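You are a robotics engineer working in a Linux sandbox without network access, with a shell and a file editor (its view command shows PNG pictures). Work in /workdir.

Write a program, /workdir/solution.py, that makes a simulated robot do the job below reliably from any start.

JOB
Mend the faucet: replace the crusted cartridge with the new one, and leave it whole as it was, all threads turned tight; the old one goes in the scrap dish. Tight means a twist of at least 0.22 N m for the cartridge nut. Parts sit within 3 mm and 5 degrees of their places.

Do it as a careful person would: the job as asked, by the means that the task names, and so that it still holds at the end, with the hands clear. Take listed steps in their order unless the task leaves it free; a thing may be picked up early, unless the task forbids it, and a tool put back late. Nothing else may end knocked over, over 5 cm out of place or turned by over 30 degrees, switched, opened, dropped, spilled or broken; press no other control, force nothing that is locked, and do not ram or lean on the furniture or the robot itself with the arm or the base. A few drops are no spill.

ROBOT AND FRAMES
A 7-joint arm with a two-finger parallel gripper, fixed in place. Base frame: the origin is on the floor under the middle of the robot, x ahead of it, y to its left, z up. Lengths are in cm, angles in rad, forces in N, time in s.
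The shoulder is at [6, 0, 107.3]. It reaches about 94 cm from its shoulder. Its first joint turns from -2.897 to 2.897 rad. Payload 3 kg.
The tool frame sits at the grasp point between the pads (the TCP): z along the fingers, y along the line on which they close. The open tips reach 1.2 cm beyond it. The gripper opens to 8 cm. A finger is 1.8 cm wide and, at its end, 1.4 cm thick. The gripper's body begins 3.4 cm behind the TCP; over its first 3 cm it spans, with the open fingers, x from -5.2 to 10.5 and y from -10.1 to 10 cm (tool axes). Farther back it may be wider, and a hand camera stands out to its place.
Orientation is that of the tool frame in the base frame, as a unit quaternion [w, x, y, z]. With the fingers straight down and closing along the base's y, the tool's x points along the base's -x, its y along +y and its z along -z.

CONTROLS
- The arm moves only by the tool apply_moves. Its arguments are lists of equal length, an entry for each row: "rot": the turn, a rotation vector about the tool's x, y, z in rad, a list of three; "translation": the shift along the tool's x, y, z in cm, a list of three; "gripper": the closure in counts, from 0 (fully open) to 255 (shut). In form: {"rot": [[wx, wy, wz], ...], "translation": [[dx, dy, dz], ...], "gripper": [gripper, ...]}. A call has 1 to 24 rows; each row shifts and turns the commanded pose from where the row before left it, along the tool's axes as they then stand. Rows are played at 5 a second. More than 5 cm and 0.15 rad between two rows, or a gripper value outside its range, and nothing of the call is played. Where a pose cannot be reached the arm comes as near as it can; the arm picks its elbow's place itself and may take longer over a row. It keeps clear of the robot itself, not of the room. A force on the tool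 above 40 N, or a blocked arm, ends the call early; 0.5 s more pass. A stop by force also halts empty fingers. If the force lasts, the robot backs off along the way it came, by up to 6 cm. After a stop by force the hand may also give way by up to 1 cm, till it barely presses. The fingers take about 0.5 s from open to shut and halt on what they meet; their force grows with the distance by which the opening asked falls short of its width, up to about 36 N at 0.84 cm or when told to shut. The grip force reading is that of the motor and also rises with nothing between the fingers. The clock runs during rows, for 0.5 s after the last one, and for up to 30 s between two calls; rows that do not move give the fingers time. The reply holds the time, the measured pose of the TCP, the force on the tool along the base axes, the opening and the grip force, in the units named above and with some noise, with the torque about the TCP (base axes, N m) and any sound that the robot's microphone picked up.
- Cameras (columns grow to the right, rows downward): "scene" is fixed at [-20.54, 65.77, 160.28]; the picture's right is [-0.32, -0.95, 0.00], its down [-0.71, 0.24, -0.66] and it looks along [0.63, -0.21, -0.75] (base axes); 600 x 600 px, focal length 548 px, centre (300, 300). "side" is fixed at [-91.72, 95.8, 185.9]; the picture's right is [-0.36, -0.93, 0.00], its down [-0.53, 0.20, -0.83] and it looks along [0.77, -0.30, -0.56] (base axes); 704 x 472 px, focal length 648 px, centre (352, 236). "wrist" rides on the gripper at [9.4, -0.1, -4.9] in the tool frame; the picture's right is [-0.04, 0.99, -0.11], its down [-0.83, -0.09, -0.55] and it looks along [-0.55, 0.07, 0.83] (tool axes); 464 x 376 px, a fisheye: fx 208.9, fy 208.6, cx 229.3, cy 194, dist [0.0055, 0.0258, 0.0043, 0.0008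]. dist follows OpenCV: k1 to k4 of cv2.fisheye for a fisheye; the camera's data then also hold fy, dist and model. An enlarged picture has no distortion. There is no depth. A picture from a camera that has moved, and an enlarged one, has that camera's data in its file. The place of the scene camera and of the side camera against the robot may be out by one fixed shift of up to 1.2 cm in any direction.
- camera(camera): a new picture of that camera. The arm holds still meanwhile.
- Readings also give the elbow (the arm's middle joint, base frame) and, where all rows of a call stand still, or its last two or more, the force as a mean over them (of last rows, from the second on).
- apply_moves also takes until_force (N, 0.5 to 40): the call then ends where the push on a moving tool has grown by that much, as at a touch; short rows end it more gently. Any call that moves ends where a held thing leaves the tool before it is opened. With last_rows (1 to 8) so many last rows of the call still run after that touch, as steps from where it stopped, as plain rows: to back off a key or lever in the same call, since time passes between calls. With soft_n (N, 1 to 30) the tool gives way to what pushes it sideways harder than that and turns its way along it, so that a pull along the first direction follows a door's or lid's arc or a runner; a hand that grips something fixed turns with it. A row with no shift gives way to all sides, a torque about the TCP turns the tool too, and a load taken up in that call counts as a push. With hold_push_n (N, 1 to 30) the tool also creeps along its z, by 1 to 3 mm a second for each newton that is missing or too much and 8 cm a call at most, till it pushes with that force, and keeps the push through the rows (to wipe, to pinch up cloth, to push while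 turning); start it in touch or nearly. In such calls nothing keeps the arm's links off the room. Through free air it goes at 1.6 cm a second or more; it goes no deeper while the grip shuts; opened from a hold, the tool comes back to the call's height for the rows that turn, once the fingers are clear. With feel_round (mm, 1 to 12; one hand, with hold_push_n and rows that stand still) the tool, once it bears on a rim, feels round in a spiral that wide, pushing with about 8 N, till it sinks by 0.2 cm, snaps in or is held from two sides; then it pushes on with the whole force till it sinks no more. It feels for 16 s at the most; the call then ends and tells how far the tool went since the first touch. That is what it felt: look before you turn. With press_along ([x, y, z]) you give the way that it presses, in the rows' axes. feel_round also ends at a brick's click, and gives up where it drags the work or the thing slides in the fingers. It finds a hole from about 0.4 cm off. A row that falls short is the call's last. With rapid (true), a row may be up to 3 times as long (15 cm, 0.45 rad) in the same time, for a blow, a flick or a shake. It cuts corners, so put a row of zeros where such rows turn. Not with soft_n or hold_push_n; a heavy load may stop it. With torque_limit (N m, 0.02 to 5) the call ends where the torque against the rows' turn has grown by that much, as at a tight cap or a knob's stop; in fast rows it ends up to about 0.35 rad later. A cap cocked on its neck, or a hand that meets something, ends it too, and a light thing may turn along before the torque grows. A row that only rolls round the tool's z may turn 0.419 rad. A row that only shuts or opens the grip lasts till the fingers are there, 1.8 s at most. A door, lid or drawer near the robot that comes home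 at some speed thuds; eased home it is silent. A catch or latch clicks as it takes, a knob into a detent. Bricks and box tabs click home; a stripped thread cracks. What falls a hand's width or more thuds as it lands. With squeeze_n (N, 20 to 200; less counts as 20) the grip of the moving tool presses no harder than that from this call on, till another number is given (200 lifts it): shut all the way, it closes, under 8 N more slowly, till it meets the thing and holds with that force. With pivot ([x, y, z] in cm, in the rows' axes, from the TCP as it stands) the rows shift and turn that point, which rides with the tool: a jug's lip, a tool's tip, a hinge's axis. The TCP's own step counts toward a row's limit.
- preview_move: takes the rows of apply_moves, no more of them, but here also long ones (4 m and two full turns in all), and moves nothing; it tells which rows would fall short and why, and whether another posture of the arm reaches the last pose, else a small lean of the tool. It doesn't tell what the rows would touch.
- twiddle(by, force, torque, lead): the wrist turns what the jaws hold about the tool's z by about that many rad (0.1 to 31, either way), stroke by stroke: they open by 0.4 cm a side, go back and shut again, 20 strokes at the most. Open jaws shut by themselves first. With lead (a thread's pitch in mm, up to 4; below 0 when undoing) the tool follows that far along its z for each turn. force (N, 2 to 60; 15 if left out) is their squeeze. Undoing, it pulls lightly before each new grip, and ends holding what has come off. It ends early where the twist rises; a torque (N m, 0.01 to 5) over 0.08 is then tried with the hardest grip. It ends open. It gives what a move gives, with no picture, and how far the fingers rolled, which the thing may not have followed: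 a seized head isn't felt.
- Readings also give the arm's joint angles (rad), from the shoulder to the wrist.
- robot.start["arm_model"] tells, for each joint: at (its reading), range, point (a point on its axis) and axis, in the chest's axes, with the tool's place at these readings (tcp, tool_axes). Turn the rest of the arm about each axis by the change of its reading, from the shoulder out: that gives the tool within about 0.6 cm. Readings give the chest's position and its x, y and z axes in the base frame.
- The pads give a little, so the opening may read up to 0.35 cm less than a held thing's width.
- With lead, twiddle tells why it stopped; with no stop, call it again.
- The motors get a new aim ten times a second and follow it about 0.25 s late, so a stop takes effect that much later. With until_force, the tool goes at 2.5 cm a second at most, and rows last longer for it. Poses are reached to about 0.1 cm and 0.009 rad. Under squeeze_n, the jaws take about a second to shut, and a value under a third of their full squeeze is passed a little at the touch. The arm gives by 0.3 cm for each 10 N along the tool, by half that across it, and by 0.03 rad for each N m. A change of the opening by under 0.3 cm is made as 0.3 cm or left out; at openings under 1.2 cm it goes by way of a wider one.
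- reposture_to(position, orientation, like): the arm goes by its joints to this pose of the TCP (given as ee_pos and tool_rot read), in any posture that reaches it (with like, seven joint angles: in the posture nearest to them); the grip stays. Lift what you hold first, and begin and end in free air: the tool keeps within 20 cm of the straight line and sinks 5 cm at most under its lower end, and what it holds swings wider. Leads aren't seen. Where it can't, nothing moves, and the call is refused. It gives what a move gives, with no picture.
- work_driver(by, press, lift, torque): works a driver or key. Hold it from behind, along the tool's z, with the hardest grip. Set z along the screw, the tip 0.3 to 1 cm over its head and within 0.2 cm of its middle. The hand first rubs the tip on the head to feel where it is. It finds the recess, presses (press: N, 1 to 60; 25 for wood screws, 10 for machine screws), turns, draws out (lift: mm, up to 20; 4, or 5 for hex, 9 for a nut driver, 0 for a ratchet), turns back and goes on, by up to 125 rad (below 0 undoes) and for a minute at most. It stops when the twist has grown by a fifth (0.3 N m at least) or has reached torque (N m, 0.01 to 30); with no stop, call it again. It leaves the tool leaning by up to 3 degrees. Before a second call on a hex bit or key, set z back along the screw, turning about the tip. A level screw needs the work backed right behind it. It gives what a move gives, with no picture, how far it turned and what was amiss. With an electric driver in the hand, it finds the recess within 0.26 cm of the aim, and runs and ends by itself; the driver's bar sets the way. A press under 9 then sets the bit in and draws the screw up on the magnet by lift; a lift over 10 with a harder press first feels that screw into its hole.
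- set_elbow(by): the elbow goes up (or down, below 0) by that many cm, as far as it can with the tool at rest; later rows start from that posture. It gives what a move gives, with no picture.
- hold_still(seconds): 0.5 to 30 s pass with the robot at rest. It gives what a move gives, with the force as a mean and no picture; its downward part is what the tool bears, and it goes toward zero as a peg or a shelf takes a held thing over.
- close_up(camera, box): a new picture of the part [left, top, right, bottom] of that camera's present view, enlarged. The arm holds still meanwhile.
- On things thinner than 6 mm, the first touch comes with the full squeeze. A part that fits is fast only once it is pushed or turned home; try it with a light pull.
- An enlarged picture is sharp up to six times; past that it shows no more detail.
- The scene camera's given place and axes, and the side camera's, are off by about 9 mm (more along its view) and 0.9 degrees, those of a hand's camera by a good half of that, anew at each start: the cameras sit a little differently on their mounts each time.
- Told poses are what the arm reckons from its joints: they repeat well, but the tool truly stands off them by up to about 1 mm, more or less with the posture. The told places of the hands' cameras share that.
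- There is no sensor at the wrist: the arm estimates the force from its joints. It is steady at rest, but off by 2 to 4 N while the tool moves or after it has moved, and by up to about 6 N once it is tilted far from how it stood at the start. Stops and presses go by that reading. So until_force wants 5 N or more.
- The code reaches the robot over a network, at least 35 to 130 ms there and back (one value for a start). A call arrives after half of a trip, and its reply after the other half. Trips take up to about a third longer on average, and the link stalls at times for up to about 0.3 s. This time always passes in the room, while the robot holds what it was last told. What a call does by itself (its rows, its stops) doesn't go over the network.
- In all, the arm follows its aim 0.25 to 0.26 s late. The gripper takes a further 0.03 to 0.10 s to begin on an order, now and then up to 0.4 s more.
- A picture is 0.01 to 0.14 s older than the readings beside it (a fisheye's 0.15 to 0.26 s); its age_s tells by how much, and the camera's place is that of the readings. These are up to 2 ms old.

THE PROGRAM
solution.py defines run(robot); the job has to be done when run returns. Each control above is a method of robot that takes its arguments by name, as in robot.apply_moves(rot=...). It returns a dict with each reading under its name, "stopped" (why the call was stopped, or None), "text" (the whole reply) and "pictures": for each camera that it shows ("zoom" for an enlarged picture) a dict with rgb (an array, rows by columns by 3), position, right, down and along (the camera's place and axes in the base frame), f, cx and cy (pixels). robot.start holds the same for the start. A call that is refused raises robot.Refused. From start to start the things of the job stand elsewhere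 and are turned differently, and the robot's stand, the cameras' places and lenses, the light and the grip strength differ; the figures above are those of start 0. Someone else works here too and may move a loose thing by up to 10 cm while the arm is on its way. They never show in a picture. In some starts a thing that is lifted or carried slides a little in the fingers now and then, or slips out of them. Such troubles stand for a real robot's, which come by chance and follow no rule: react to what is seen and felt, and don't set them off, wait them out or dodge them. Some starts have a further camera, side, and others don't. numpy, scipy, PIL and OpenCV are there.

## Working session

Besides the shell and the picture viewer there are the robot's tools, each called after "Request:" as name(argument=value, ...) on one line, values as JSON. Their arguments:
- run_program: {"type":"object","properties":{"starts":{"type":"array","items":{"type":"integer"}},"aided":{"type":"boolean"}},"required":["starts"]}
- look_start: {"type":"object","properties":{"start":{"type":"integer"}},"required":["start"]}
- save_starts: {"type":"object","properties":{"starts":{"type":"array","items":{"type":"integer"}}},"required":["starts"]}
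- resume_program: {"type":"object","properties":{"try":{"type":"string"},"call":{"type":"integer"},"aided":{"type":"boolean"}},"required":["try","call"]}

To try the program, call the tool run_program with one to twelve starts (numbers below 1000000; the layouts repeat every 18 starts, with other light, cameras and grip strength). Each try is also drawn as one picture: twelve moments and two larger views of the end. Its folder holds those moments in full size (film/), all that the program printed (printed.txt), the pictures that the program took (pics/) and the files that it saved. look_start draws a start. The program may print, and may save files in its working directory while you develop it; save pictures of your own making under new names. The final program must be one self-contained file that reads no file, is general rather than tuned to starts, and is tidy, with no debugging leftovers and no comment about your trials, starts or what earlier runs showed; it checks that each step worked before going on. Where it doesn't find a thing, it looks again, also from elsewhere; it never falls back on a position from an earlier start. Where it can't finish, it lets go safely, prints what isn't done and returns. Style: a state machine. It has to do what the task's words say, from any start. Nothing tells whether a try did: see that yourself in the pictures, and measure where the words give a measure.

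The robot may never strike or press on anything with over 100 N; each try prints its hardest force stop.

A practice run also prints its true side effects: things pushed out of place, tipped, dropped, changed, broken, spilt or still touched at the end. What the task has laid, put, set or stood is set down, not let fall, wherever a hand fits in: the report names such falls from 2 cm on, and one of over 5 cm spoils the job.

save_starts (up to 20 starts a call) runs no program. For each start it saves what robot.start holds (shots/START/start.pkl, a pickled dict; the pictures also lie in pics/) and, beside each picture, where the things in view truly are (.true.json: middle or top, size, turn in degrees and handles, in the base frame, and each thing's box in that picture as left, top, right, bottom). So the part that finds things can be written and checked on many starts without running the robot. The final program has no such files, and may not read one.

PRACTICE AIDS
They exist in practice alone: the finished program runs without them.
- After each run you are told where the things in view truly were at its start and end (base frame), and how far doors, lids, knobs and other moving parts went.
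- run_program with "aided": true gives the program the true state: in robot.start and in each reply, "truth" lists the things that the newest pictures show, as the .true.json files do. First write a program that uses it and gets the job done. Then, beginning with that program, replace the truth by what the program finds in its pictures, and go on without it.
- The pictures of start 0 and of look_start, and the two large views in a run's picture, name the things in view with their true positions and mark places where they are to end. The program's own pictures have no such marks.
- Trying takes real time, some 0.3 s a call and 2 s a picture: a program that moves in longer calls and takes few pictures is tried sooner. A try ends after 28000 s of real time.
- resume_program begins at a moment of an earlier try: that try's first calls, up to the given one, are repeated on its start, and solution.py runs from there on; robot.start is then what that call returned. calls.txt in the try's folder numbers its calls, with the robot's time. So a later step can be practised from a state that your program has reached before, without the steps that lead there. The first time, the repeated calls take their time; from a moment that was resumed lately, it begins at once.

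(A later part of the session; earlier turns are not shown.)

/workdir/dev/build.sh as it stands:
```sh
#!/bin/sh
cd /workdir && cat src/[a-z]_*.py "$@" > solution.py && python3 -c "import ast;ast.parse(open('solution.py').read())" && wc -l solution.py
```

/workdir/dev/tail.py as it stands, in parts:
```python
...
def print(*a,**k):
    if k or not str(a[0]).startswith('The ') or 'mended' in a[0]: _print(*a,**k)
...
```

Request:
run_program(starts=[3,4,14,8,12,13], aided=true)

```text
start 3: the program ran to its end; ended at 410 s after 251 calls; force stops 0; side effects: none; picture: runs/033_start3/film.png
truly, at the start (base frame, cm): new cartridge middle [18.2, 78.4, 77.6], turned -160.0 degrees; faucet shroud middle [30.4, 71.5, 82.4], turned -41.0 degrees; faucet lever middle [33.0, 69.2, 85.6], turned -41.0 degrees; faucet scrap top [46.6, 47.6, 74.8], turned -25.0 degrees; scrap dish middle [46.6, 47.6, 75.8], turned -25.0 degrees
truly, at the end (base frame, cm): new cartridge middle [18.2, 78.4, 77.6], turned -160.0 degrees; cartridge nut middle [30.4, 71.5, 82.4], turned -50.0 degrees; faucet shroud middle [30.4, 71.5, 82.5], turned -48.0 degrees; faucet lever middle [31.7, 52.4, 75.7], turned -107.0 degrees; crusted cartridge middle [30.2, 71.4, 82.9], turned -42.0 degrees; faucet scrap top [46.6, 47.6, 74.8], turned -25.0 degrees; scrap dish middle [46.6, 47.6, 75.8], turned -25.0 degrees; leaflet middle [60.5, 86.7, 88.2], turned -56.0 degrees
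calls 251 pics 27 real 322

start 4: the program ran to its end; ended at 1026 s after 711 calls; force stops 4, the hardest at 53 N; side effects: none; picture: runs/033_start4/film.png
truly, at the start (base frame, cm): new cartridge middle [9.5, 64.8, 76.5], turned 90.0 degrees; faucet shroud middle [20.8, 52.5, 81.3], turned -36.0 degrees; faucet lever middle [23.6, 50.5, 84.5], turned -36.0 degrees; faucet scrap top [33.2, 29.5, 73.7], turned -47.0 degrees; scrap dish middle [33.2, 29.5, 74.7], turned -47.0 degrees
truly, at the end (base frame, cm): new cartridge middle [9.5, 64.8, 76.5], turned 90.0 degrees; cartridge nut middle [20.8, 52.5, 81.5], turned -10.0 degrees; faucet shroud middle [48.3, 37.6, 75.0], turned -55.0 degrees; faucet lever middle [-1.8, 55.1, 74.6], turned -43.0 degrees; crusted cartridge middle [20.7, 52.5, 81.9], turned -36.0 degrees; faucet scrap top [33.2, 29.5, 73.7], turned -47.0 degrees; leaflet middle [41.5, 63.3, 86.6], turned -19.0 degrees; scrap dish middle [33.2, 29.5, 74.7], turned -47.0 degrees
calls 711 pics 68 real 760

start 14: the program ran to its end; ended at 74 s after 46 calls; force stops 0; side effects: faucet lever is still touched; picture: runs/033_start14/film.png
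truly, at the start (base frame, cm): new cartridge middle [59.1, 72.5, 77.4], turned -70.0 degrees; faucet shroud middle [58.1, 33.6, 82.2], turned -82.0 degrees; faucet lever middle [58.6, 30.0, 85.6], turned -82.0 degrees; faucet scrap top [57.1, 7.2, 74.4], turned -106.0 degrees; scrap dish middle [57.1, 7.2, 75.5], turned -106.0 degrees
truly, at the end (base frame, cm): new cartridge middle [59.1, 72.5, 77.4], turned -70.0 degrees; faucet shroud middle [58.1, 33.6, 82.2], turned -82.0 degrees; faucet lever middle [58.6, 30.0, 85.6], turned -82.0 degrees; faucet scrap top [57.1, 7.2, 74.4], turned -106.0 degrees; scrap dish middle [57.1, 7.2, 75.5], turned -106.0 degrees; leaflet middle [85.5, 45.3, 87.6], turned -69.0 degrees
calls 46 pics 11 real 57

start 8: the program ran to its end; ended at 1061 s after 747 calls; force stops 1, the hardest at 40 N; side effects: none; picture: runs/033_start8/film.png
truly, at the start (base frame, cm): new cartridge middle [5.2, 69.3, 76.4], turned 158.0 degrees; faucet shroud middle [37.3, 60.7, 81.1], turned -2.0 degrees; faucet lever middle [40.8, 60.6, 84.4], turned -2.0 degrees; faucet scrap top [63.6, 49.1, 73.6], turned 4.0 degrees
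truly, at the end (base frame, cm): new cartridge middle [5.2, 69.3, 76.4], turned 158.0 degrees; cartridge nut middle [37.3, 60.7, 81.3], turned -146.0 degrees; faucet shroud middle [47.5, 48.3, 74.9], turned 25.0 degrees; faucet lever middle [15.5, 61.4, 74.5], turned 119.0 degrees; crusted cartridge middle [37.4, 60.6, 81.7], turned -3.0 degrees; faucet scrap top [63.6, 49.1, 73.6], turned 4.0 degrees; leaflet middle [40.5, 81.0, 86.7], turned -1.0 degrees; scrap dish middle [63.6, 49.1, 74.6], turned 4.0 degrees
calls 747 pics 75 real 701

start 12: the program ran to its end; ended at 75 s after 46 calls; force stops 0; side effects: faucet lever is still touched; picture: runs/033_start12/film.png
truly, at the start (base frame, cm): new cartridge middle [9.1, 58.3, 78.1], turned 6.0 degrees; faucet shroud middle [34.1, 54.3, 82.9], turned -45.0 degrees; faucet lever middle [36.6, 51.8, 86.2], turned -45.0 degrees; faucet scrap top [57.3, 32.4, 75.2], turned -59.0 degrees
truly, at the end (base frame, cm): new cartridge middle [9.1, 58.3, 78.1], turned 6.0 degrees; faucet shroud middle [34.1, 54.3, 82.9], turned -45.0 degrees; faucet lever middle [36.6, 51.8, 86.2], turned -45.0 degrees; faucet scrap top [57.3, 32.4, 75.2], turned -59.0 degrees; leaflet middle [47.9, 73.8, 88.4], turned -58.0 degrees; scrap dish middle [57.3, 32.4, 76.3], turned -59.0 degrees
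calls 46 pics 11 real 51

start 13: the program ran to its end; ended at 947 s after 715 calls; force stops 5, the hardest at 40 N; side effects: none; picture: runs/033_start13/film.png
truly, at the start (base frame, cm): new cartridge middle [4.2, 51.7, 77.0], turned 100.0 degrees; faucet shroud middle [16.6, 59.7, 81.9], turned -32.0 degrees; faucet lever middle [19.6, 57.8, 85.2], turned -32.0 degrees; faucet scrap top [26.9, 39.5, 74.2], turned -46.0 degrees; scrap dish middle [26.9, 39.5, 75.2], turned -46.0 degrees
truly, at the end (base frame, cm): new cartridge middle [4.2, 51.7, 77.0], turned 100.0 degrees; cartridge nut middle [16.6, 59.7, 82.0], turned 80.0 degrees; faucet shroud middle [44.0, 44.7, 75.5], turned -35.0 degrees; faucet lever middle [-3.3, 64.9, 75.1], turned -41.0 degrees; crusted cartridge middle [16.5, 59.6, 82.4], turned -32.0 degrees; faucet scrap top [26.9, 39.5, 74.2], turned -46.0 degrees; leaflet middle [34.8, 71.9, 87.4], turned -26.0 degrees; scrap dish middle [26.9, 39.5, 75.2], turned -46.0 degrees
calls 715 pics 68 real 649
```

```bash
cd /workdir; wc -l runs/033*/exp.txt | head -6 | tr '\n' ' '; grep -h -E " 1 [a-z]|#" runs/033*/exp.txt; cat runs/033*/exp.txt | grep -v "#" | awk '{k=$1" "$2" "$3; n[k]++; s[k]+=$10; p[k]+=($8!="-"); q[k]+=($9!="-"); g[k]+=$6} END{for(k in n) print k,"n",n[k],"stuck",s[k],"pop@grip",p[k],"pop",q[k],"gap",g[k]/n[k]}' | sort
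```

```text
   1 runs/033_start12/exp.txt   48 runs/033_start13/exp.txt    1 runs/033_start14/exp.txt   17 runs/033_start3/exp.txt   48 runs/033_start4/exp.txt   48 runs/033_start8/exp.txt # the arm was stopped: stopped in row 4: the held thing left the tool; the commanded pose is now the measured one
# the arm was stopped: stopped in row 3: the held thing left the tool; the commanded pose is now the measured one
# the arm was stopped: stopped in row 8: the held thing left the tool; the commanded pose is now the measured one
lever 32 0.0 0.39 0.0 0.01 0.0 - pop 1 roll,FREE
lever 20 -0.7 0.39 0.0 0.01 0.0 - pop 1 roll,FREE
lever 32 0.0 0.0 0.1 0.01 0.0 - pop 1 roll,FREE
lever 32 0.0 0.0 0.0 0.01 0.0 - pop 1 roll,FREE
lever 32 -0.7 0.0 0.0 0.01 0.0 - pop 1 roll,FREE
lever 20 0.0 0.0 0.0 0.01 0.0 - pop 1 roll,FREE
shroud 32 -0.7 0.26 0.0 0.02 0.0 - pop 1 roll,FREE
lever 20 -0.7 n 17 stuck 1 pop@grip 2 pop 11 gap -0.169412
lever 20 0.0 n 14 stuck 1 pop@grip 0 pop 8 gap -0.682143
lever 20 0.6 n 13 stuck 0 pop@grip 0 pop 2 gap -0.754615
lever 32 -0.7 n 16 stuck 1 pop@grip 1 pop 11 gap -0.043125
lever 32 0.0 n 15 stuck 3 pop@grip 0 pop 13 gap -0.167333
lever 32 0.6 n 13 stuck 0 pop@grip 0 pop 10 gap -0.758462
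shroud 20 -0.7 n 13 stuck 0 pop@grip 0 pop 12 gap -0.0861538
shroud 20 0.0 n 12 stuck 0 pop@grip 0 pop 12 gap -0.095
shroud 20 0.6 n 12 stuck 0 pop@grip 0 pop 7 gap -0.101667
shroud 32 -0.7 n 16 stuck 1 pop@grip 0 pop 16 gap -0.054375
shroud 32 0.0 n 8 stuck 0 pop@grip 0 pop 8 gap -0.0475
shroud 32 0.6 n 11 stuck 0 pop@grip 0 pop 10 gap -0.106364
```

```bash
cd /workdir && for s in 3 4 8 13; do echo "== $s"; awk '{printf "%s%s/%s/%s/%s:%s%s%s  ", substr($1,1,1),$2,$3,$4,$5,$6,($9=="-"?"n":""),($10==1?"S":"")}' runs/033_start$s/exp.txt | sed 's/0\././g'; echo; done; grep -h -B1 "passed its limit" runs/033*/log.txt | sed -e 's/ j7=[^ ]* j3=[^ ]* bias=[^ ]*//; s/apply_m //; s/^ *//; s/the force on the tool //' | cut -c1-130 | head -14
```

```text
== 3
l20/.0/.26/.1:-.01  l20/-.7/.13/.1:-.04n  l20/-.7/.39/.0:-.7n  l20/-.7/.26/.0:-1.26  l32/.6/.0/.1:-3.21n  l20/.0/.26/.0:-3.01n  l20/.6/.39/.0:-2.95n  l32/.6/.39/.1:-2.98n  l20/-.7/.39/.1:-1.13n  l20/.6/.26/.1:-3.05n  l32/-.7/.39/.1:-1.33n  l32/.0/.0/.0:-3.18n  l20/.6/.0/.1:-3.21n  l20/.0/.0/.0:-3.18n  l32/.6/.39/.0:-2.98n  l20/.0/.26/.1:-3.01n  #the/arm/was/stopped::stopped  
== 4
l32/.6/.13/.0:-.09  l32/.6/.0/.1:-.06  l20/.0/.26/.0:-.02  l32/-.7/.13/.0:-.06n  l32/.0/.39/.1:-.02  l20/-.7/.26/.0:.46  l20/.6/.0/.1:-.06n  l32/-.7/.13/.1:-.02  l32/.0/.39/.0:-.02  l32/-.7/.39/.0:-.02  l20/.0/.13/.1:-.06n  l32/-.7/.26/.1:-.02  l32/-.7/.26/.1:-.06  l20/-.7/.39/.1:.02  l32/.6/.39/.0:-.06  l20/.0/.13/.0:-.06  l32/.0/.26/.1:-.06  l20/.0/.13/.1:-.02n  l20/-.7/.13/.1:-.02  l32/.6/.39/.0:-.06  l20/-.7/.26/.1:-.06n  l32/.0/.0/.1:.02n  l32/.6/.0/.0:-.06  l32/-.7/.39/.1:.02  s32/-.7/.26/.1:-.03  s20/-.7/.0/.1:-.07  s20/.6/.13/.0:-.03n  s32/.6/.26/.0:-.07  s32/.6/.0/.0:-.15n  s32/.6/.13/.1:-.07  s20/.6/.26/.0:-.03n  s20/-.7/.26/.1:-.03n  s20/.6/.13/.0:-.07n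  s32/.6/.0/.1:-.22  s32/.0/.0/.1:-.11  s20/.0/.26/.1:-.03  s20/.6/.39/.0:-.07n  s20/-.7/.13/.0:-.03  s32/.6/.26/.0:-.07  s20/-.7/.0/.1:-.18  s20/.0/.39/.1:-.07  s20/.0/.0/.0:-.22  s32/-.7/.39/.0:-.07  s32/.0/.13/.1:-.07  s20/.6/.0/.1:-.18  s20/-.7/.13/.1:-.07  s20/-.7/.39/.1:-.07  s32/.6/.13/.0:-.11  
== 8
l32/.0/.26/.0:-.03  l20/.6/.26/.0:-.06n  l32/.6/.39/.0:-.06  l20/.6/.13/.1:-.06n  l20/.6/.0/.1:-.03n  l32/.0/.39/.0:.01S  l32/-.7/.13/.1:-.03  l20/-.7/.39/.0:.01S  l20/.6/.13/.1:-.06n  l20/-.7/.0/.1:.01n  l20/.0/.13/.1:-.03  l20/.6/.13/.1:-.06n  l32/.0/.0/.1:.01S  l32/.0/.0/.0:.01S  l20/-.7/.0/.1:.01n  l20/.6/.13/.0:-.06n  l32/-.7/.0/.0:.01S  l32/.6/.26/.0:-.06  l32/-.7/.13/.0:-.03n  l32/-.7/.0/.1:.01n  l32/.6/.13/.1:-.06  l20/.0/.0/.0:.01S  l32/-.7/.26/.1:-.03n  l32/.0/.26/.1:-.03  s32/-.7/.13/.0:-.13  s32/.6/.39/.1:-.06  s32/.6/.26/.1:-.02  s32/-.7/.13/.0:-.02  s20/-.7/.13/.1:-.02  s32/-.7/.26/.0:.02S  s20/.6/.0/.1:-.17  s32/.6/.0/.1:-.21  s32/-.7/.13/.1:-.06  s20/.6/.0/.1:-.17  s20/.6/.0/.0:-.1n  s32/-.7/.26/.1:-.02  s32/-.7/.39/.1:-.1  s20/-.7/.39/.0:-.06  s32/.0/.26/.1:-.02  s20/.0/.39/.0:-.06  s32/.0/.13/.1:-.06  s20/.0/.0/.0:-.17  s20/.6/.0/.0:-.17  s32/.0/.26/.0:-.02  s32/.0/.39/.0:-.06  s20/.0/.13/.1:-.06  s20/.0/.13/.1:-.06  s32/.0/.26/.0:-.02  
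== 13
l20/.6/.26/.1:-.06  l20/-.7/.13/.0:-.04  l32/.6/.0/.0:-.09  l20/.0/.13/.1:-.04  l32/.0/.26/.1:.96  l32/.0/.39/.0:-.04  l20/-.7/.13/.0:-.04  l20/.0/.0/.1:-.04  l20/-.7/.0/.1:-.01  l32/-.7/.13/.1:.96  l20/.6/.0/.1:-.06  l20/.0/.26/.1:-.04  l20/.6/.13/.1:-.09n  l32/.0/.39/.0:-.04  l32/.6/.0/.0:-.09  l20/-.7/.13/.1:-.04  l32/.0/.13/.1:-.06  l20/-.7/.13/.0:-.04  l20/.0/.39/.0:-.04n  l32/-.7/.26/.0:-.04  l32/-.7/.39/.0:-.01  l32/-.7/.26/.0:-.04  l32/.0/.39/.1:-.04  l20/-.7/.39/.1:-.01  s20/.6/.13/.1:-.05  s32/.6/.26/.0:-.07  s20/.6/.39/.0:-.09  s20/.6/.13/.1:-.09  s20/-.7/.13/.0:-.07  s20/.0/.39/.0:-.05  s20/.0/.13/.1:-.07  s32/-.7/.13/.1:-.07  s32/-.7/.26/.0:-.02  s32/-.7/.26/.0:-.02  s20/-.7/.0/.1:-.19  s32/-.7/.13/.0:-.07  s20/.0/.13/.0:-.07  s32/-.7/.39/.1:-.07  s32/-.7/.39/.1:-.07  s20/-.7/.0/.1:-.19  s32/.6/.0/.1:-.12  s32/-.7/.13/.0:-.12  s20/.0/.13/.0:-.14  s20/.0/.0/.0:-.14  s20/-.7/.13/.1:-.09  s32/-.7/.39/.0:-.02  s32/.0/.26/.0:-.02  s20/-.7/.39/.0:-.05  
65 t=96.3 n=3 {'squeeze_n': 24} p=[16.47, 59.72, 85.43] F=[-1.3, -0.7, 2.1] gap=4.03   
66 t=98.8 n=8 {'until_force': 27} p=[16.5, 59.71, 85.29] F=[-0.4, -5.1, 2.5] gap=4.03 snap  stopped in row 8: passed its limit at 
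--
96 t=137.5 n=2  p=[16.66, 59.74, 85.43] F=[-0.1, 0.8, 2.1] gap=4.53   
97 t=138.3 n=3 {'squeeze_n': 32} p=[16.58, 59.66, 85.45] F=[0.1, 0.9, 1.3] gap=5.0   stopped in row 1: passed its limit at 40 N (t
--
161 t=217.2 n=2  p=[16.72, 59.69, 84.89] F=[0.9, -1.1, 4.8] gap=4.55   
162 t=218.0 n=3 {'squeeze_n': 32} p=[16.65, 59.61, 84.93] F=[1.0, -0.2, 2.6] gap=5.0   stopped in row 1: passed its limit at 40 N 
--
213 t=285.0 n=2  p=[16.69, 59.75, 85.49] F=[-0.1, -1.2, -0.2] gap=4.53   
214 t=285.8 n=3 {'squeeze_n': 32} p=[16.57, 59.67, 85.5] F=[1.0, -1.2, 1.4] gap=4.0   stopped in row 1: passed its limit at 40 N (
--
304 t=401.0 n=2  p=[16.69, 59.74, 85.09] F=[-0.5, -0.5, 0.7] gap=4.53   
305 t=401.8 n=3 {'squeeze_n': 32} p=[16.59, 59.64, 85.09] F=[0.6, -0.1, 1.5] gap=4.03   stopped in row 1: passed its limit at 40 N
```

```bash
cd /workdir && cat > dev/x1.py <<'E'

def run(robot):
    for g in (5.7,6.2):
        r=robot.apply_moves(rot=[[0,0,0]]*2,translation=[[0,0,0]]*2,gripper=[round(255*(1-g/8))]*2); print(r['ee_pos'],r['finger_gap'],(r['stopped'] or '')[:40],r.get('heard'))
        r=robot.camera(camera='wrist'); print([(t['centre'],t['tilt']) for t in r['truth'] if 'shroud' in t['name']])
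E
dev/build.sh dev/x1.py
```

```text
1690 solution.py
```

Request:
resume_program(try="026_start4", call=69, aided=true)

```text
start 4: the program ran to its end; ended at 119 s after 4 calls; force stops 0; side effects: none; picture: runs/034_start4/film.png
truly, at the start (base frame, cm): new cartridge middle [9.5, 64.8, 76.5], turned 90.0 degrees; faucet shroud middle [20.8, 52.5, 81.3], turned -36.0 degrees; faucet lever middle [23.6, 50.5, 84.5], turned -36.0 degrees; faucet scrap top [33.2, 29.5, 73.7], turned -47.0 degrees; scrap dish middle [33.2, 29.5, 74.7], turned -47.0 degrees
truly, at the end (base frame, cm): new cartridge middle [9.5, 64.8, 76.5], turned 90.0 degrees; cartridge nut middle [20.8, 52.5, 81.5], turned -12.0 degrees; faucet shroud middle [20.7, 52.6, 81.4], turned -45.0 degrees; faucet lever middle [-1.5, 55.3, 74.6], turned -40.0 degrees; crusted cartridge middle [20.7, 52.4, 81.8], turned -36.0 degrees; faucet scrap top [33.2, 29.5, 73.7], turned -47.0 degrees; leaflet middle [41.5, 63.3, 86.6], turned -19.0 degrees; scrap dish middle [33.2, 29.5, 74.7], turned -47.0 degrees
[20.84, 52.48, 83.83] 5.7  None
[([20.7, 52.6, 81.4], 0)]
[20.84, 52.48, 83.83] 6.18  None
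[([20.7, 52.6, 81.4], 0)]
```

Request:
resume_program(try="026_start4", call=79, aided=true)

```text
start 4: the program ran to its end; ended at 137 s after 4 calls; force stops 0; side effects: faucet shroud is still touched; picture: runs/035_start4/film.png
truly, at the start (base frame, cm): new cartridge middle [9.5, 64.8, 76.5], turned 90.0 degrees; faucet shroud middle [20.8, 52.5, 81.3], turned -36.0 degrees; faucet lever middle [23.6, 50.5, 84.5], turned -36.0 degrees; faucet scrap top [33.2, 29.5, 73.7], turned -47.0 degrees; scrap dish middle [33.2, 29.5, 74.7], turned -47.0 degrees
truly, at the end (base frame, cm): new cartridge middle [9.5, 64.8, 76.5], turned 90.0 degrees; cartridge nut middle [20.8, 52.5, 81.5], turned -13.0 degrees; faucet shroud middle [47.8, 37.8, 77.0], turned -50.0 degrees; faucet lever middle [-1.5, 55.3, 74.6], turned -40.0 degrees; crusted cartridge middle [20.7, 52.4, 81.8], turned -36.0 degrees; faucet scrap top [33.2, 29.5, 73.7], turned -47.0 degrees; scrap dish middle [33.2, 29.5, 74.7], turned -47.0 degrees; leaflet middle [41.5, 63.3, 86.6], turned -19.0 degrees
[48.2, 37.69, 77.88] 5.7  None
[([48.0, 37.7, 77.1], 1)]
[48.21, 37.69, 77.88] 6.18  None
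[([47.8, 37.8, 77.0], 1)]
```

```bash
cd /workdir && cat dev/build.sh && dev/build.sh && wc -l src/* solution.py && cat src/g_job.py
```

```text
#!/bin/sh
cd /workdir && cat src/[a-z]_*.py "$@" > solution.py && python3 -c "import ast;ast.parse(open('solution.py').read())" && wc -l solution.py
1685 solution.py
   245 src/a_geometry.py
    82 src/b_shapes.py
   281 src/c_vision.py
   131 src/d_finding.py
   203 src/e_arm.py
   233 src/f_bench.py
   510 src/g_job.py
  1685 solution.py
  3370 total
# ----------------------------------------------------------------- the job

SQUEEZE = 28            # N
TOUCH = 6               # N
THREAD_PITCH = 1.5      # mm
NUT_TORQUE = 0.38       # N m
SURE = 0.55             # the share of an outline that has to show for a part to count as seen
LIKELY = 0.4            # the same where nothing could be mistaken for it
ATTEMPTS = 8            # grasps allowed for one step


class State(Enum):
    SURVEY = auto()
    MEASURE = auto()
    NEXT_STEP = auto()
    SEEK = auto()
    APPROACH = auto()
    GRIP = auto()
    UNSCREW = auto()
    LIFT = auto()
    PARK = auto()
    SCRAP = auto()
    INSERT = auto()
    PRESS = auto()
    TIGHTEN = auto()
    RELEASE = auto()
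    VERIFY = auto()
    WITHDRAW = auto()
    GIVE_UP = auto()
    END = auto()


class Goal(Enum):
    BENCH = "taken off"
    DISH = "put in the scrap dish"
    SEAT = "fitted"


class Job:
    """The state machine. Each state is a method of the same name that returns the next state."""

    def __init__(self, robot):
        self.robot, self.arm = robot, Arm(robot)
        self.bench = None
        self.overview = []      # wide pictures of the bench
        self.steps = None       # what is still to do, as (part, goal)
        self.in_hand = None     # the held part's frame, seen from the tool
        self.width = None       # the part's width at the fingers
        self.tried = []         # the grasps used in this step
        self.fast = False       # whether the part has been pushed or turned home
        self.clings = False     # whether it has to be stripped off a finger, on its seat
        self.setbacks = 0

    def run(self):
        state = State.SURVEY
        while state is not State.END:
            try:
                state = getattr(self, state.name.lower())()
            except (Trouble, self.robot.Refused) as trouble:
                state = self.recover(state, trouble)

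    def recover(self, state, trouble):
        print(f"{state.name.lower()} ({self.part.name if self.steps else 'faucet'}): {trouble}")
        self.setbacks += 1
        if state is State.WITHDRAW:
            return State.END
        if state is State.GIVE_UP:
            return State.WITHDRAW
        if isinstance(trouble, Dropped):
            self.part.frame = self.arm.frame @ self.in_hand
        if self.setbacks > ATTEMPTS or len(self.tried) > ATTEMPTS:
            return State.GIVE_UP
        if not self.steps:
            return State.SURVEY
        return State.LIFT if self.arm.holding else State.SEEK

    @property
    def part(self):
        return self.steps[0][0]

    @property
    def goal(self):
        return self.steps[0][1]

    # Moving about

    def travel(self, goal):
        """Go up as far as need be, across, and gently down to the goal."""
        arm, held = self.arm, self.part if self.arm.holding else None
        if np.allclose(arm.aim, goal, atol=0.002):
            return
        load = Shape(1.0).add(fingers(arm.gap))
        if held:
            load.add(held.shape, self.in_hand)
        for height in max(arm.aim[2, 3], goal[2, 3]) + np.arange(0, 44, 2):
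            ends = [raised(frame, height - frame[2, 3]) for frame in (arm.aim, goal)]
            lowest = min(placed(end, load.skin)[:, 2].min() for end in ends)
            if lowest > self.bench.height + 5 and self.bench.way_room(*ends, load, held) > 2:
                break
        arm.move(ends[0], 1.5 if held else 3.0)
        arm.raise_elbow()
        arm.move(ends[1], 2.0 if held else 3.0)
        arm.settle(ends[1], tolerance=0.15)
        if height > goal[2, 3] + 8:
            arm.move(raised(goal, 6), 2.0)
        arm.move(goal, 0.6, until_force=10)
        if held:
            held.frame = arm.frame @ self.in_hand

    def above(self, tool, part, margin=1.0):
        """The tool's pose, raised until the fingertips are clear of the part's top."""
        tips = placed(tool, fingers(WIDEST_GAP).skin)[:, 2].min()
        return raised(tool, max(0.0, part.skin[:, 2].max() + margin - tips))

    def views_from(self, lookouts, points=None):
        views = []
        for lookout in lookouts:
            self.travel(lookout)
            views.append(self.arm.wide_view() if points is None else self.arm.close_view(points))
        return views

    # Looking

    def look_down_on(self, place, roll):
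        """Three wide pictures from side by side, high above this place."""
        arm, views = self.arm, []
        outward = unit((place - arm.shoulder) * [1, 1, 0])
        reach = flat_distance(place, arm.shoulder)
        middle = place + 40 * UP + (np.clip(reach - 4, 38, 64) - reach) * outward
        arm.move(raised(arm.aim, max(0.0, middle[2] - arm.aim[2, 3])))
        for side in (-15, 0, 15):
            arm.move(arm.tool(middle + side * np.cross(UP, outward), roll - arm.mid_roll), 4.0)
            views.append(arm.wide_view())
        return views

    def sweeps(self, place):
        """Wide pictures of the bench: round this place, then toward either end."""
        bench = self.bench
        yield self.views_from(bench.lookouts(place, 26, 3))
        for aside in placed(bench.body.frame, np.array([(-25, 0, 2), (25, 0, 2)])):
            yield self.views_from(bench.lookouts(aside, 32, 2))

    def locate_dish(self):
        """Find the dish: from where the hand is, and failing that from elsewhere."""
        bench = self.bench
        last = bench.body.place if bench.dish.frame is None else bench.dish.place
        for views in chain([[self.arm.wide_view()]], self.sweeps(last)):
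            seen, frame = find_dish(views, last, 60, bench.things(but=bench.dish))
            if seen > LIKELY:
                bench.dish.frame = frame
                return
        raise Trouble("the scrap dish is not to be seen")

    def is_bare(self, points):
        """Whether the bench is free under and round these points, as far as can be seen."""
        view = self.arm.wide_view()
        cells = disc(self.bench.below(points.mean(0)), 10, 0.7)
        cells = cells[flat_distance(cells[:, None], points).min(1) < 2]
        bare, inside = view.sample(view.colours["bench"], cells)
        return (~bare & inside & view.open_to(cells, self.bench.things(), 0.6)).mean() < 0.08

    def confirm(self, part):
        """Check that the part is where it is thought to be, and correct small errors."""
        arm, others = self.arm, self.bench.things(but=part)
        if arm.foreseen(arm.frame).open_to(part.skin, others).mean() < 0.3:
            return
        views = [arm.close_view(part.skin)]
        turn = 0 if part.kind.is_round else 0.05
        spread = (*(PLAY_IN_SEAT if part.on_axis else PLAY_ON_TOP), turn)
        seen, frame = search(part.shape, part.frame[None].repeat(4, 0), views, spread, 0.25, others)
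        if seen < (SURE if part.on_axis else LIKELY):
            raise Trouble("it is not where it was")
        part.frame = frame

    def inspect_grip(self):
        """See how the part sits in the fingers, in which it may have slid."""
        part, tool = self.part, self.arm.frame
        part.frame = tool @ self.in_hand
        views = [self.arm.close_view(part.skin, margin=25)]
        turn = 0 if part.kind.is_round else 0.05
        guesses = part.frame[None].repeat(16, 0)
        kept = search(part.shape, guesses[:4], views, (0.2, 0.2, 0, 0, 0, turn), 0.25)
        slid = search(part.shape, guesses, views, (0.4, 0.4, 0.6, 0.12, 0.12, 2 * turn), 0.4)
        seen, part.frame = slid if slid[0] > kept[0] + 0.04 else kept
        if seen > SURE:
            self.in_hand = inverse(tool) @ part.frame
        return seen > SURE

    def on_a_finger(self):
        """Whether the part has gone along with one of the opened fingers."""
        part, arm = self.part, self.arm
        sides = pose(np.outer((-0.5, 0.5), (0, arm.gap - self.width, 0)))
        guesses = (arm.frame @ sides @ self.in_hand).repeat(8, 0)
        views = [arm.close_view(placed(guesses, part.shape.skin).reshape(-1, 3))]
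        return search(part.shape, guesses, views, (0.3,) * 3 + (0.06,) * 3, 0.3)[0] > SURE

    def study(self, place):
        """Look at a place from several sides; returns the belief in the part, and its frame."""
        part, bench = self.part, self.bench
        near_faucet = flat_distance(place, bench.body.place) < 20
        lookouts = bench.lookouts(place, max(11, near_faucet * (bench.height + 20 - place[2])), 3)
        if len(lookouts) < 2:
            return 0.0, None
        reach = np.linalg.norm(part.shape.skin - part.centre, axis=1).max() + 1.5
        views = self.views_from(lookouts, place + np.vstack([np.eye(3), -np.eye(3)]) * reach)
        return find_part(part, views, place, bench.height, bench.things())

    def hiding_places(self, last):
        """Where to look for the part, the likeliest places first."""
        bench = self.bench
        if not self.setbacks:
            yield last
        for count, views in enumerate(self.sweeps(last)):
            yield from bench.strays(views, "blue" if self.part is bench.new else "odd")
            if count == 0:
                top = self.clear_height() + (0.5 if self.part.kind is CARTRIDGE_KIND else -1.5)
                yield np.array([*bench.body.place[:2], top])
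                corners = np.array([(x, y, 2.3) for x in (4, -4) for y in (-4, 4)])
                yield from placed(bench.body.frame, corners)

    # States

    def survey(self):
        """Find the faucet with a fixed camera, then look at the bench from high above it."""
        arm, again = self.arm, self.setbacks
        arm.move(raised(arm.aim, max(0.0, arm.home[2, 3] - arm.aim[2, 3])))
        arm.move(arm.home)
        cameras = [name for name in ("scene", "side") if name in self.robot.start["pictures"]]
        camera = cameras[again % len(cameras)]
        view = View(self.robot.camera(camera=camera)["pictures"][camera])
        places = np.vstack([disc((*arm.shoulder[:2], h), 90, 1.2) for h in BENCH_HEIGHTS])
        seen, faucet = find_faucet([view], places, 2.0)
        for _ in range(2):
            self.overview = self.look_down_on(faucet[:3, 3], roll=0.6 * math.sin(2 * again))
            near = np.vstack([disc(faucet[:3, 3] + h * UP, 8, 1.0) for h in range(-6, 7, 2)])
            seen, faucet = find_faucet(self.overview, near, 1.0)
            if seen > LIKELY:
                break
            seen, faucet = 0.0, find_faucet(self.overview, places, 2.0)[1]
        if seen < LIKELY:
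            raise Trouble("it is not to be seen")
        self.bench = bench = Bench(arm, faucet, USUAL_SIZE)
        seen, frame = find_leaflet(self.overview, bench.body.place, bench.things())
        if seen > LIKELY:
            bench.leaflet.frame = frame
        elif again < 2:
            raise Trouble("its leaflet, which the arm must avoid, is not to be seen")
        return State.MEASURE

    def measure(self):
        """Fit the faucet's place and size, and the hand camera's seat, from all round."""
        arm, bench = self.arm, self.bench
        top = raised(bench.body.frame, 12)[:3, 3]
        lookouts = []
        for roll, lean, away in ((2.3, 0, 20), (1.15, -0.3, 5), (0, 0.35, 16), (-1.15, -0.2, 12),
                                 (-2.3, 0, 4)):
            upright = arm.tool(top, roll)
            options = (upright @ pose(turn=(0, lean * share, 0)) @ pose(-(away + more) * UP)
                       for more in (0, 4, 8, 14) for share in (1, 0.5, 0))
            lookouts += [next((f for f in options
                               if arm.reaches(f, spare=1) and bench.arm_room(f) > 4), None)]
        extent = placed(bench.body.frame, np.vstack([disc(0 * UP, 7, 3.5), disc(13 * UP, 3, 3)]))
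        views = self.views_from([f for f in lookouts if f is not None], extent)
        faucet, size = measure_faucet(views + self.overview, bench.body.frame, arm.mount)
        if len(views) < 3 or score(FAUCET.scaled(size), faucet, views) < (LIKELY + SURE) / 2:
            arm.mount.error = pose()
            raise Trouble("its pictures don't agree")
        bench.set_faucet(faucet, size)
        seen, frame = find_leaflet(self.overview, bench.body.place, [bench.body])
        if seen > LIKELY:
            bench.leaflet.frame = frame
        seen, frame = find_dish(self.overview, bench.body.place, 60, bench.things())
        if seen > LIKELY:
            bench.dish.frame = frame
        else:
            self.locate_dish()
        bench.map_top(self.overview)
        for place in bench.strays(self.overview, "blue")[:1]:
            bench.new.frame = pose(bench.below(place))
        covers = [bench.lever, bench.shroud, bench.nut]
        self.steps = ([(part, Goal.BENCH) for part in covers] + [(bench.old, Goal.DISH)]
                      + [(part, Goal.SEAT) for part in [bench.new, *covers[::-1]]])
        return State.NEXT_STEP

    def next_step(self):
        self.tried, self.fast, self.setbacks = [], False, 0
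        if not self.steps:
            print("The faucet is mended.")
            return State.WITHDRAW
        return State.SEEK if self.part is self.bench.new else State.APPROACH

    def seek(self):
        """Find a part whose place is not known well."""
        part, bench, arm = self.part, self.bench, self.arm
        last = bench.below(bench.body.place if part.frame is None else part.middle) + 2 * UP
        if arm.gap > 0.3:
            arm.open(open_for(arm.gap))
        arm.move(raised(arm.aim, 5), 0.8)
        arm.move(raised(arm.aim, max(0.0, bench.height + 26 - arm.aim[2, 3])))
        arm.open()
        part.frame, best = None, (0.0, None)
        for count, place in enumerate(self.hiding_places(last)):
            best = max(best, self.study(place), key=first)
            if best[0] > max(0.5, 0.62 - 0.04 * count):
                part.frame = best[1]
                return State.VERIFY
        print(f"The {part.name} is nowhere to be seen.")
        return State.GIVE_UP

    def approach(self):
        """Bring the open fingers round the part, looking on the way that it is still there."""
        part, arm = self.part, self.arm
        grasp, self.width = self.bench.choose_grasp(part, self.goal is Goal.SEAT, self.tried)
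        self.travel(self.above(part.frame @ grasp, part))
        self.confirm(part)
        arm.open(open_for(self.width))
        arm.settle(self.above(part.frame @ grasp, part), tolerance=0.15)
        arm.move(part.frame @ grasp, 0.4, until_force=8)
        if not part.on_axis:
            self.confirm(part)
        arm.settle(part.frame @ grasp, tolerance=0.07)
        return State.GRIP

    def grip(self):
        part, arm = self.part, self.arm
        self.tried.append(arm.frame)
        self.fast = self.clings = False
        if len(self.tried) > ATTEMPTS:
            raise Trouble("it has been tried often enough")
        arm.open(self.width + 0.45)
        arm.shut(SQUEEZE + 2 * min(len(self.tried) - 1, 3))
        if abs(arm.gap - self.width) > 0.55:
            arm.open(open_for(self.width))
            raise Trouble("the fingers didn't close on it")
        arm.holding = True
        self.in_hand = inverse(arm.frame) @ part.frame
        return State.UNSCREW if part is self.bench.nut and part.on_axis else State.LIFT

    def unscrew(self):
        effort = {"force": 30}
        for _ in range(3):
            stop = self.arm.twiddle(by=-28, lead=-THREAD_PITCH, **effort)
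            if self.arm.holding:
                self.in_hand[:2, 3] = 0
                return State.LIFT
            if stop:
                effort = {"force": 50, "torque": 1.0}
        raise Trouble("it doesn't come off its thread")

    def lift(self):
        """Draw the part straight up, see how it is held, and decide where it goes."""
        part, arm = self.part, self.arm
        part.frame = arm.frame @ self.in_hand
        on_faucet = flat_distance(part.middle, self.bench.body.place) < 3.5
        clear = self.clear_height() if on_faucet else self.bench.height + 2
        top = raised(arm.aim, max(1.6, clear - part.skin[:, 2].min()))
        if on_faucet:
            arm.move(raised(arm.aim, 1.6), 0.15)
        arm.move(top, 0.6)
        if (self.goal is Goal.SEAT or self.clings) and self.seat_pose() is not None:
            return State.INSERT
        self.inspect_grip()
        return State.SCRAP if self.goal is Goal.DISH else State.PARK

    def clear_height(self):
        """The height at which the held part's foot is clear of the faucet."""
        bench = self.bench
        return 1 + max(t.skin[:, 2].max() for t in bench.things(but=self.part)
                       if flat_distance(t.place, bench.body.place) < 1)

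    def seat_pose(self):
        """The tool's pose with the held part in its seat; None if this grip won't do."""
        part, arm = self.part, self.arm
        tools = part.seat @ headings(36 if part.kind.is_round else 1) @ inverse(self.in_hand)
        tools = tools[arm.reaches(tools) & (tools[:, 2, 2] < -math.cos(0.15))]
        tools = sorted(tools, key=lambda tool: abs(arm.roll(tool) - 0.5))
        return next((t for t in tools if self.bench.arm_room(t, but=part) > 0), None)

    def set_down(self, tool):
        """Lower the part until it bears on something."""
        self.arm.move(raised(tool, 2), 0.6, until_force=8)
        if not self.arm.feel(raised(tool, -1.0), 0.15, TOUCH):
            raise Trouble("it met nothing to stand on")
        if self.arm.frame[2, 3] > tool[2, 3] + 1.2:
            raise Trouble("it met something on the way down")
        self.part.frame = raised(self.arm.frame, tool[2, 3] - self.arm.frame[2, 3]) @ self.in_hand

    def park(self):
        """Stand the part on a free spot of the bench."""
        part, bench = self.part, self.bench
        tool = bench.choose_set_down(part, self.in_hand, bench.free_spots(part), berth=6)
        footprint = placed(tool @ self.in_hand, part.shape.skin)
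        bench.shunned.append(footprint.mean(0))
        self.travel(raised(tool, 8))
        if not self.is_bare(footprint):
            raise Trouble("something lies where it was to stand")
        self.set_down(tool)
        bench.shunned.pop()
        return State.RELEASE

    def scrap(self):
        """Stand the part in the dish, having looked that the dish is still there."""
        part, bench = self.part, self.bench
        floor = bench.dish.place + DISH_FLOOR * UP
        tool = bench.choose_set_down(part, self.in_hand, [floor], berth=0)
        self.travel(raised(tool, 6))
        self.locate_dish()
        if flat_distance(bench.dish.place, floor) > 1:
            raise Trouble("the dish has moved")
        self.travel(raised(tool, 6))
        self.set_down(tool)
        return State.RELEASE

    def insert(self):
        """Lower the part onto its seat, feeling round for the way in if it catches."""
        part, arm = self.part, self.arm
        self.travel(raised(self.seat_pose(), self.clear_height() - part.seat[2, 3]))
        tool = self.seat_pose() if self.inspect_grip() else None
        if tool is None:
            return State.PARK
        arm.settle(raised(tool, self.clear_height() - part.seat[2, 3]), tolerance=0.06)
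        mouth = raised(tool, part.kind.entry * part.size + 0.4)
        if not arm.feel(mouth, 0.4, TOUCH):
            arm.settle(mouth)
            arm.feel(raised(tool, -0.6), 0.15, TOUCH)
        for _ in range(2):
            if arm.frame[2, 3] - tool[2, 3] > part.kind.rest + 0.2:
                arm.play([arm.aim] * 4, hold_push_n=12, feel_round=4)
        if arm.frame[2, 3] - tool[2, 3] > part.kind.rest + 0.2:
            raise Trouble("it doesn't go down to its seat")
        part.frame = part.seat
        if self.goal is not Goal.SEAT:
            return State.RELEASE
        return State.TIGHTEN if part is self.bench.nut else State.PRESS

    def press(self):
        """Push the part home. The shroud and the lever snap on; the cartridge just bottoms."""
        part, arm = self.part, self.arm
        arm.sounds = ""
        for force in (27,) if part is self.bench.new else (20, 29, 36):
            bottomed = arm.feel(raised(arm.aim, -0.6 - 0.045 * force), 0.1, force)
            self.fast = bottomed if part is self.bench.new else "snap" in arm.sounds
            if self.fast:
                break
        return State.RELEASE

    def tighten(self):
        for _ in range(3):
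            stop = self.arm.twiddle(by=24, force=30, lead=THREAD_PITCH, torque=NUT_TORQUE)
            if stop:
                break
        self.fast = "rose to the torque" in stop
        return State.RELEASE

    def release(self):
        part, arm = self.part, self.arm
        arm.open(open_for(self.width))
        arm.move(self.above(arm.aim, part, margin=2.5), 1.0)
        arm.open()
        self.clings = False
        try:
            self.confirm(part)
        except Trouble:
            if not self.on_a_finger():
                raise
            arm.open(self.width + 0.45)
            arm.shut(SQUEEZE)
            arm.holding = self.clings = True
            raise Trouble("it clings to a finger") from None
        return State.VERIFY if tilt(part.frame) < 0.1 else State.SEEK

    def verify(self):
        """Go on if the part is where this step wants it; else take it up again."""
        part, bench = self.part, self.bench
        if self.goal is Goal.SEAT:
            aligned = part.kind.is_round or abs(heading(inverse(part.seat) @ part.frame)) < 0.08
            done = self.fast and part.on_axis and part.over_seat < 0.25 and aligned
        elif self.goal is Goal.DISH:
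            inside = np.abs(placed(inverse(bench.dish.frame), part.middle[None])[0])
            done = (inside < (5, 3.8, 3.2)).all()
        else:
            done = (tilt(part.frame) < 0.2 and part.place[2] < bench.height + 0.5
                    and bench.room(part.shape, part.frame, but=part, with_top=False) > 2)
        if not done:
            return State.APPROACH
        print(f"The {part.name} is {self.goal.value}.")
        self.steps.pop(0)
        return State.NEXT_STEP

    def give_up(self):
        """Say what is left, and set down what is held."""
        for part, goal in self.steps or ():
            print(f"Not done: the {part.name} is not {goal.value}.")
        if not self.steps:
            print("Not done: the faucet was not found, and nothing has been touched.")
        if self.arm.holding:
            self.park()
            self.release()
        return State.WITHDRAW

    def withdraw(self):
        arm = self.arm
        arm.open()
        if self.bench:
            arm.move(raised(arm.aim, max(0.0, self.bench.height + 32 - arm.aim[2, 3])), 2.0)
        return State.END


def run(robot):
    Job(robot).run()
```

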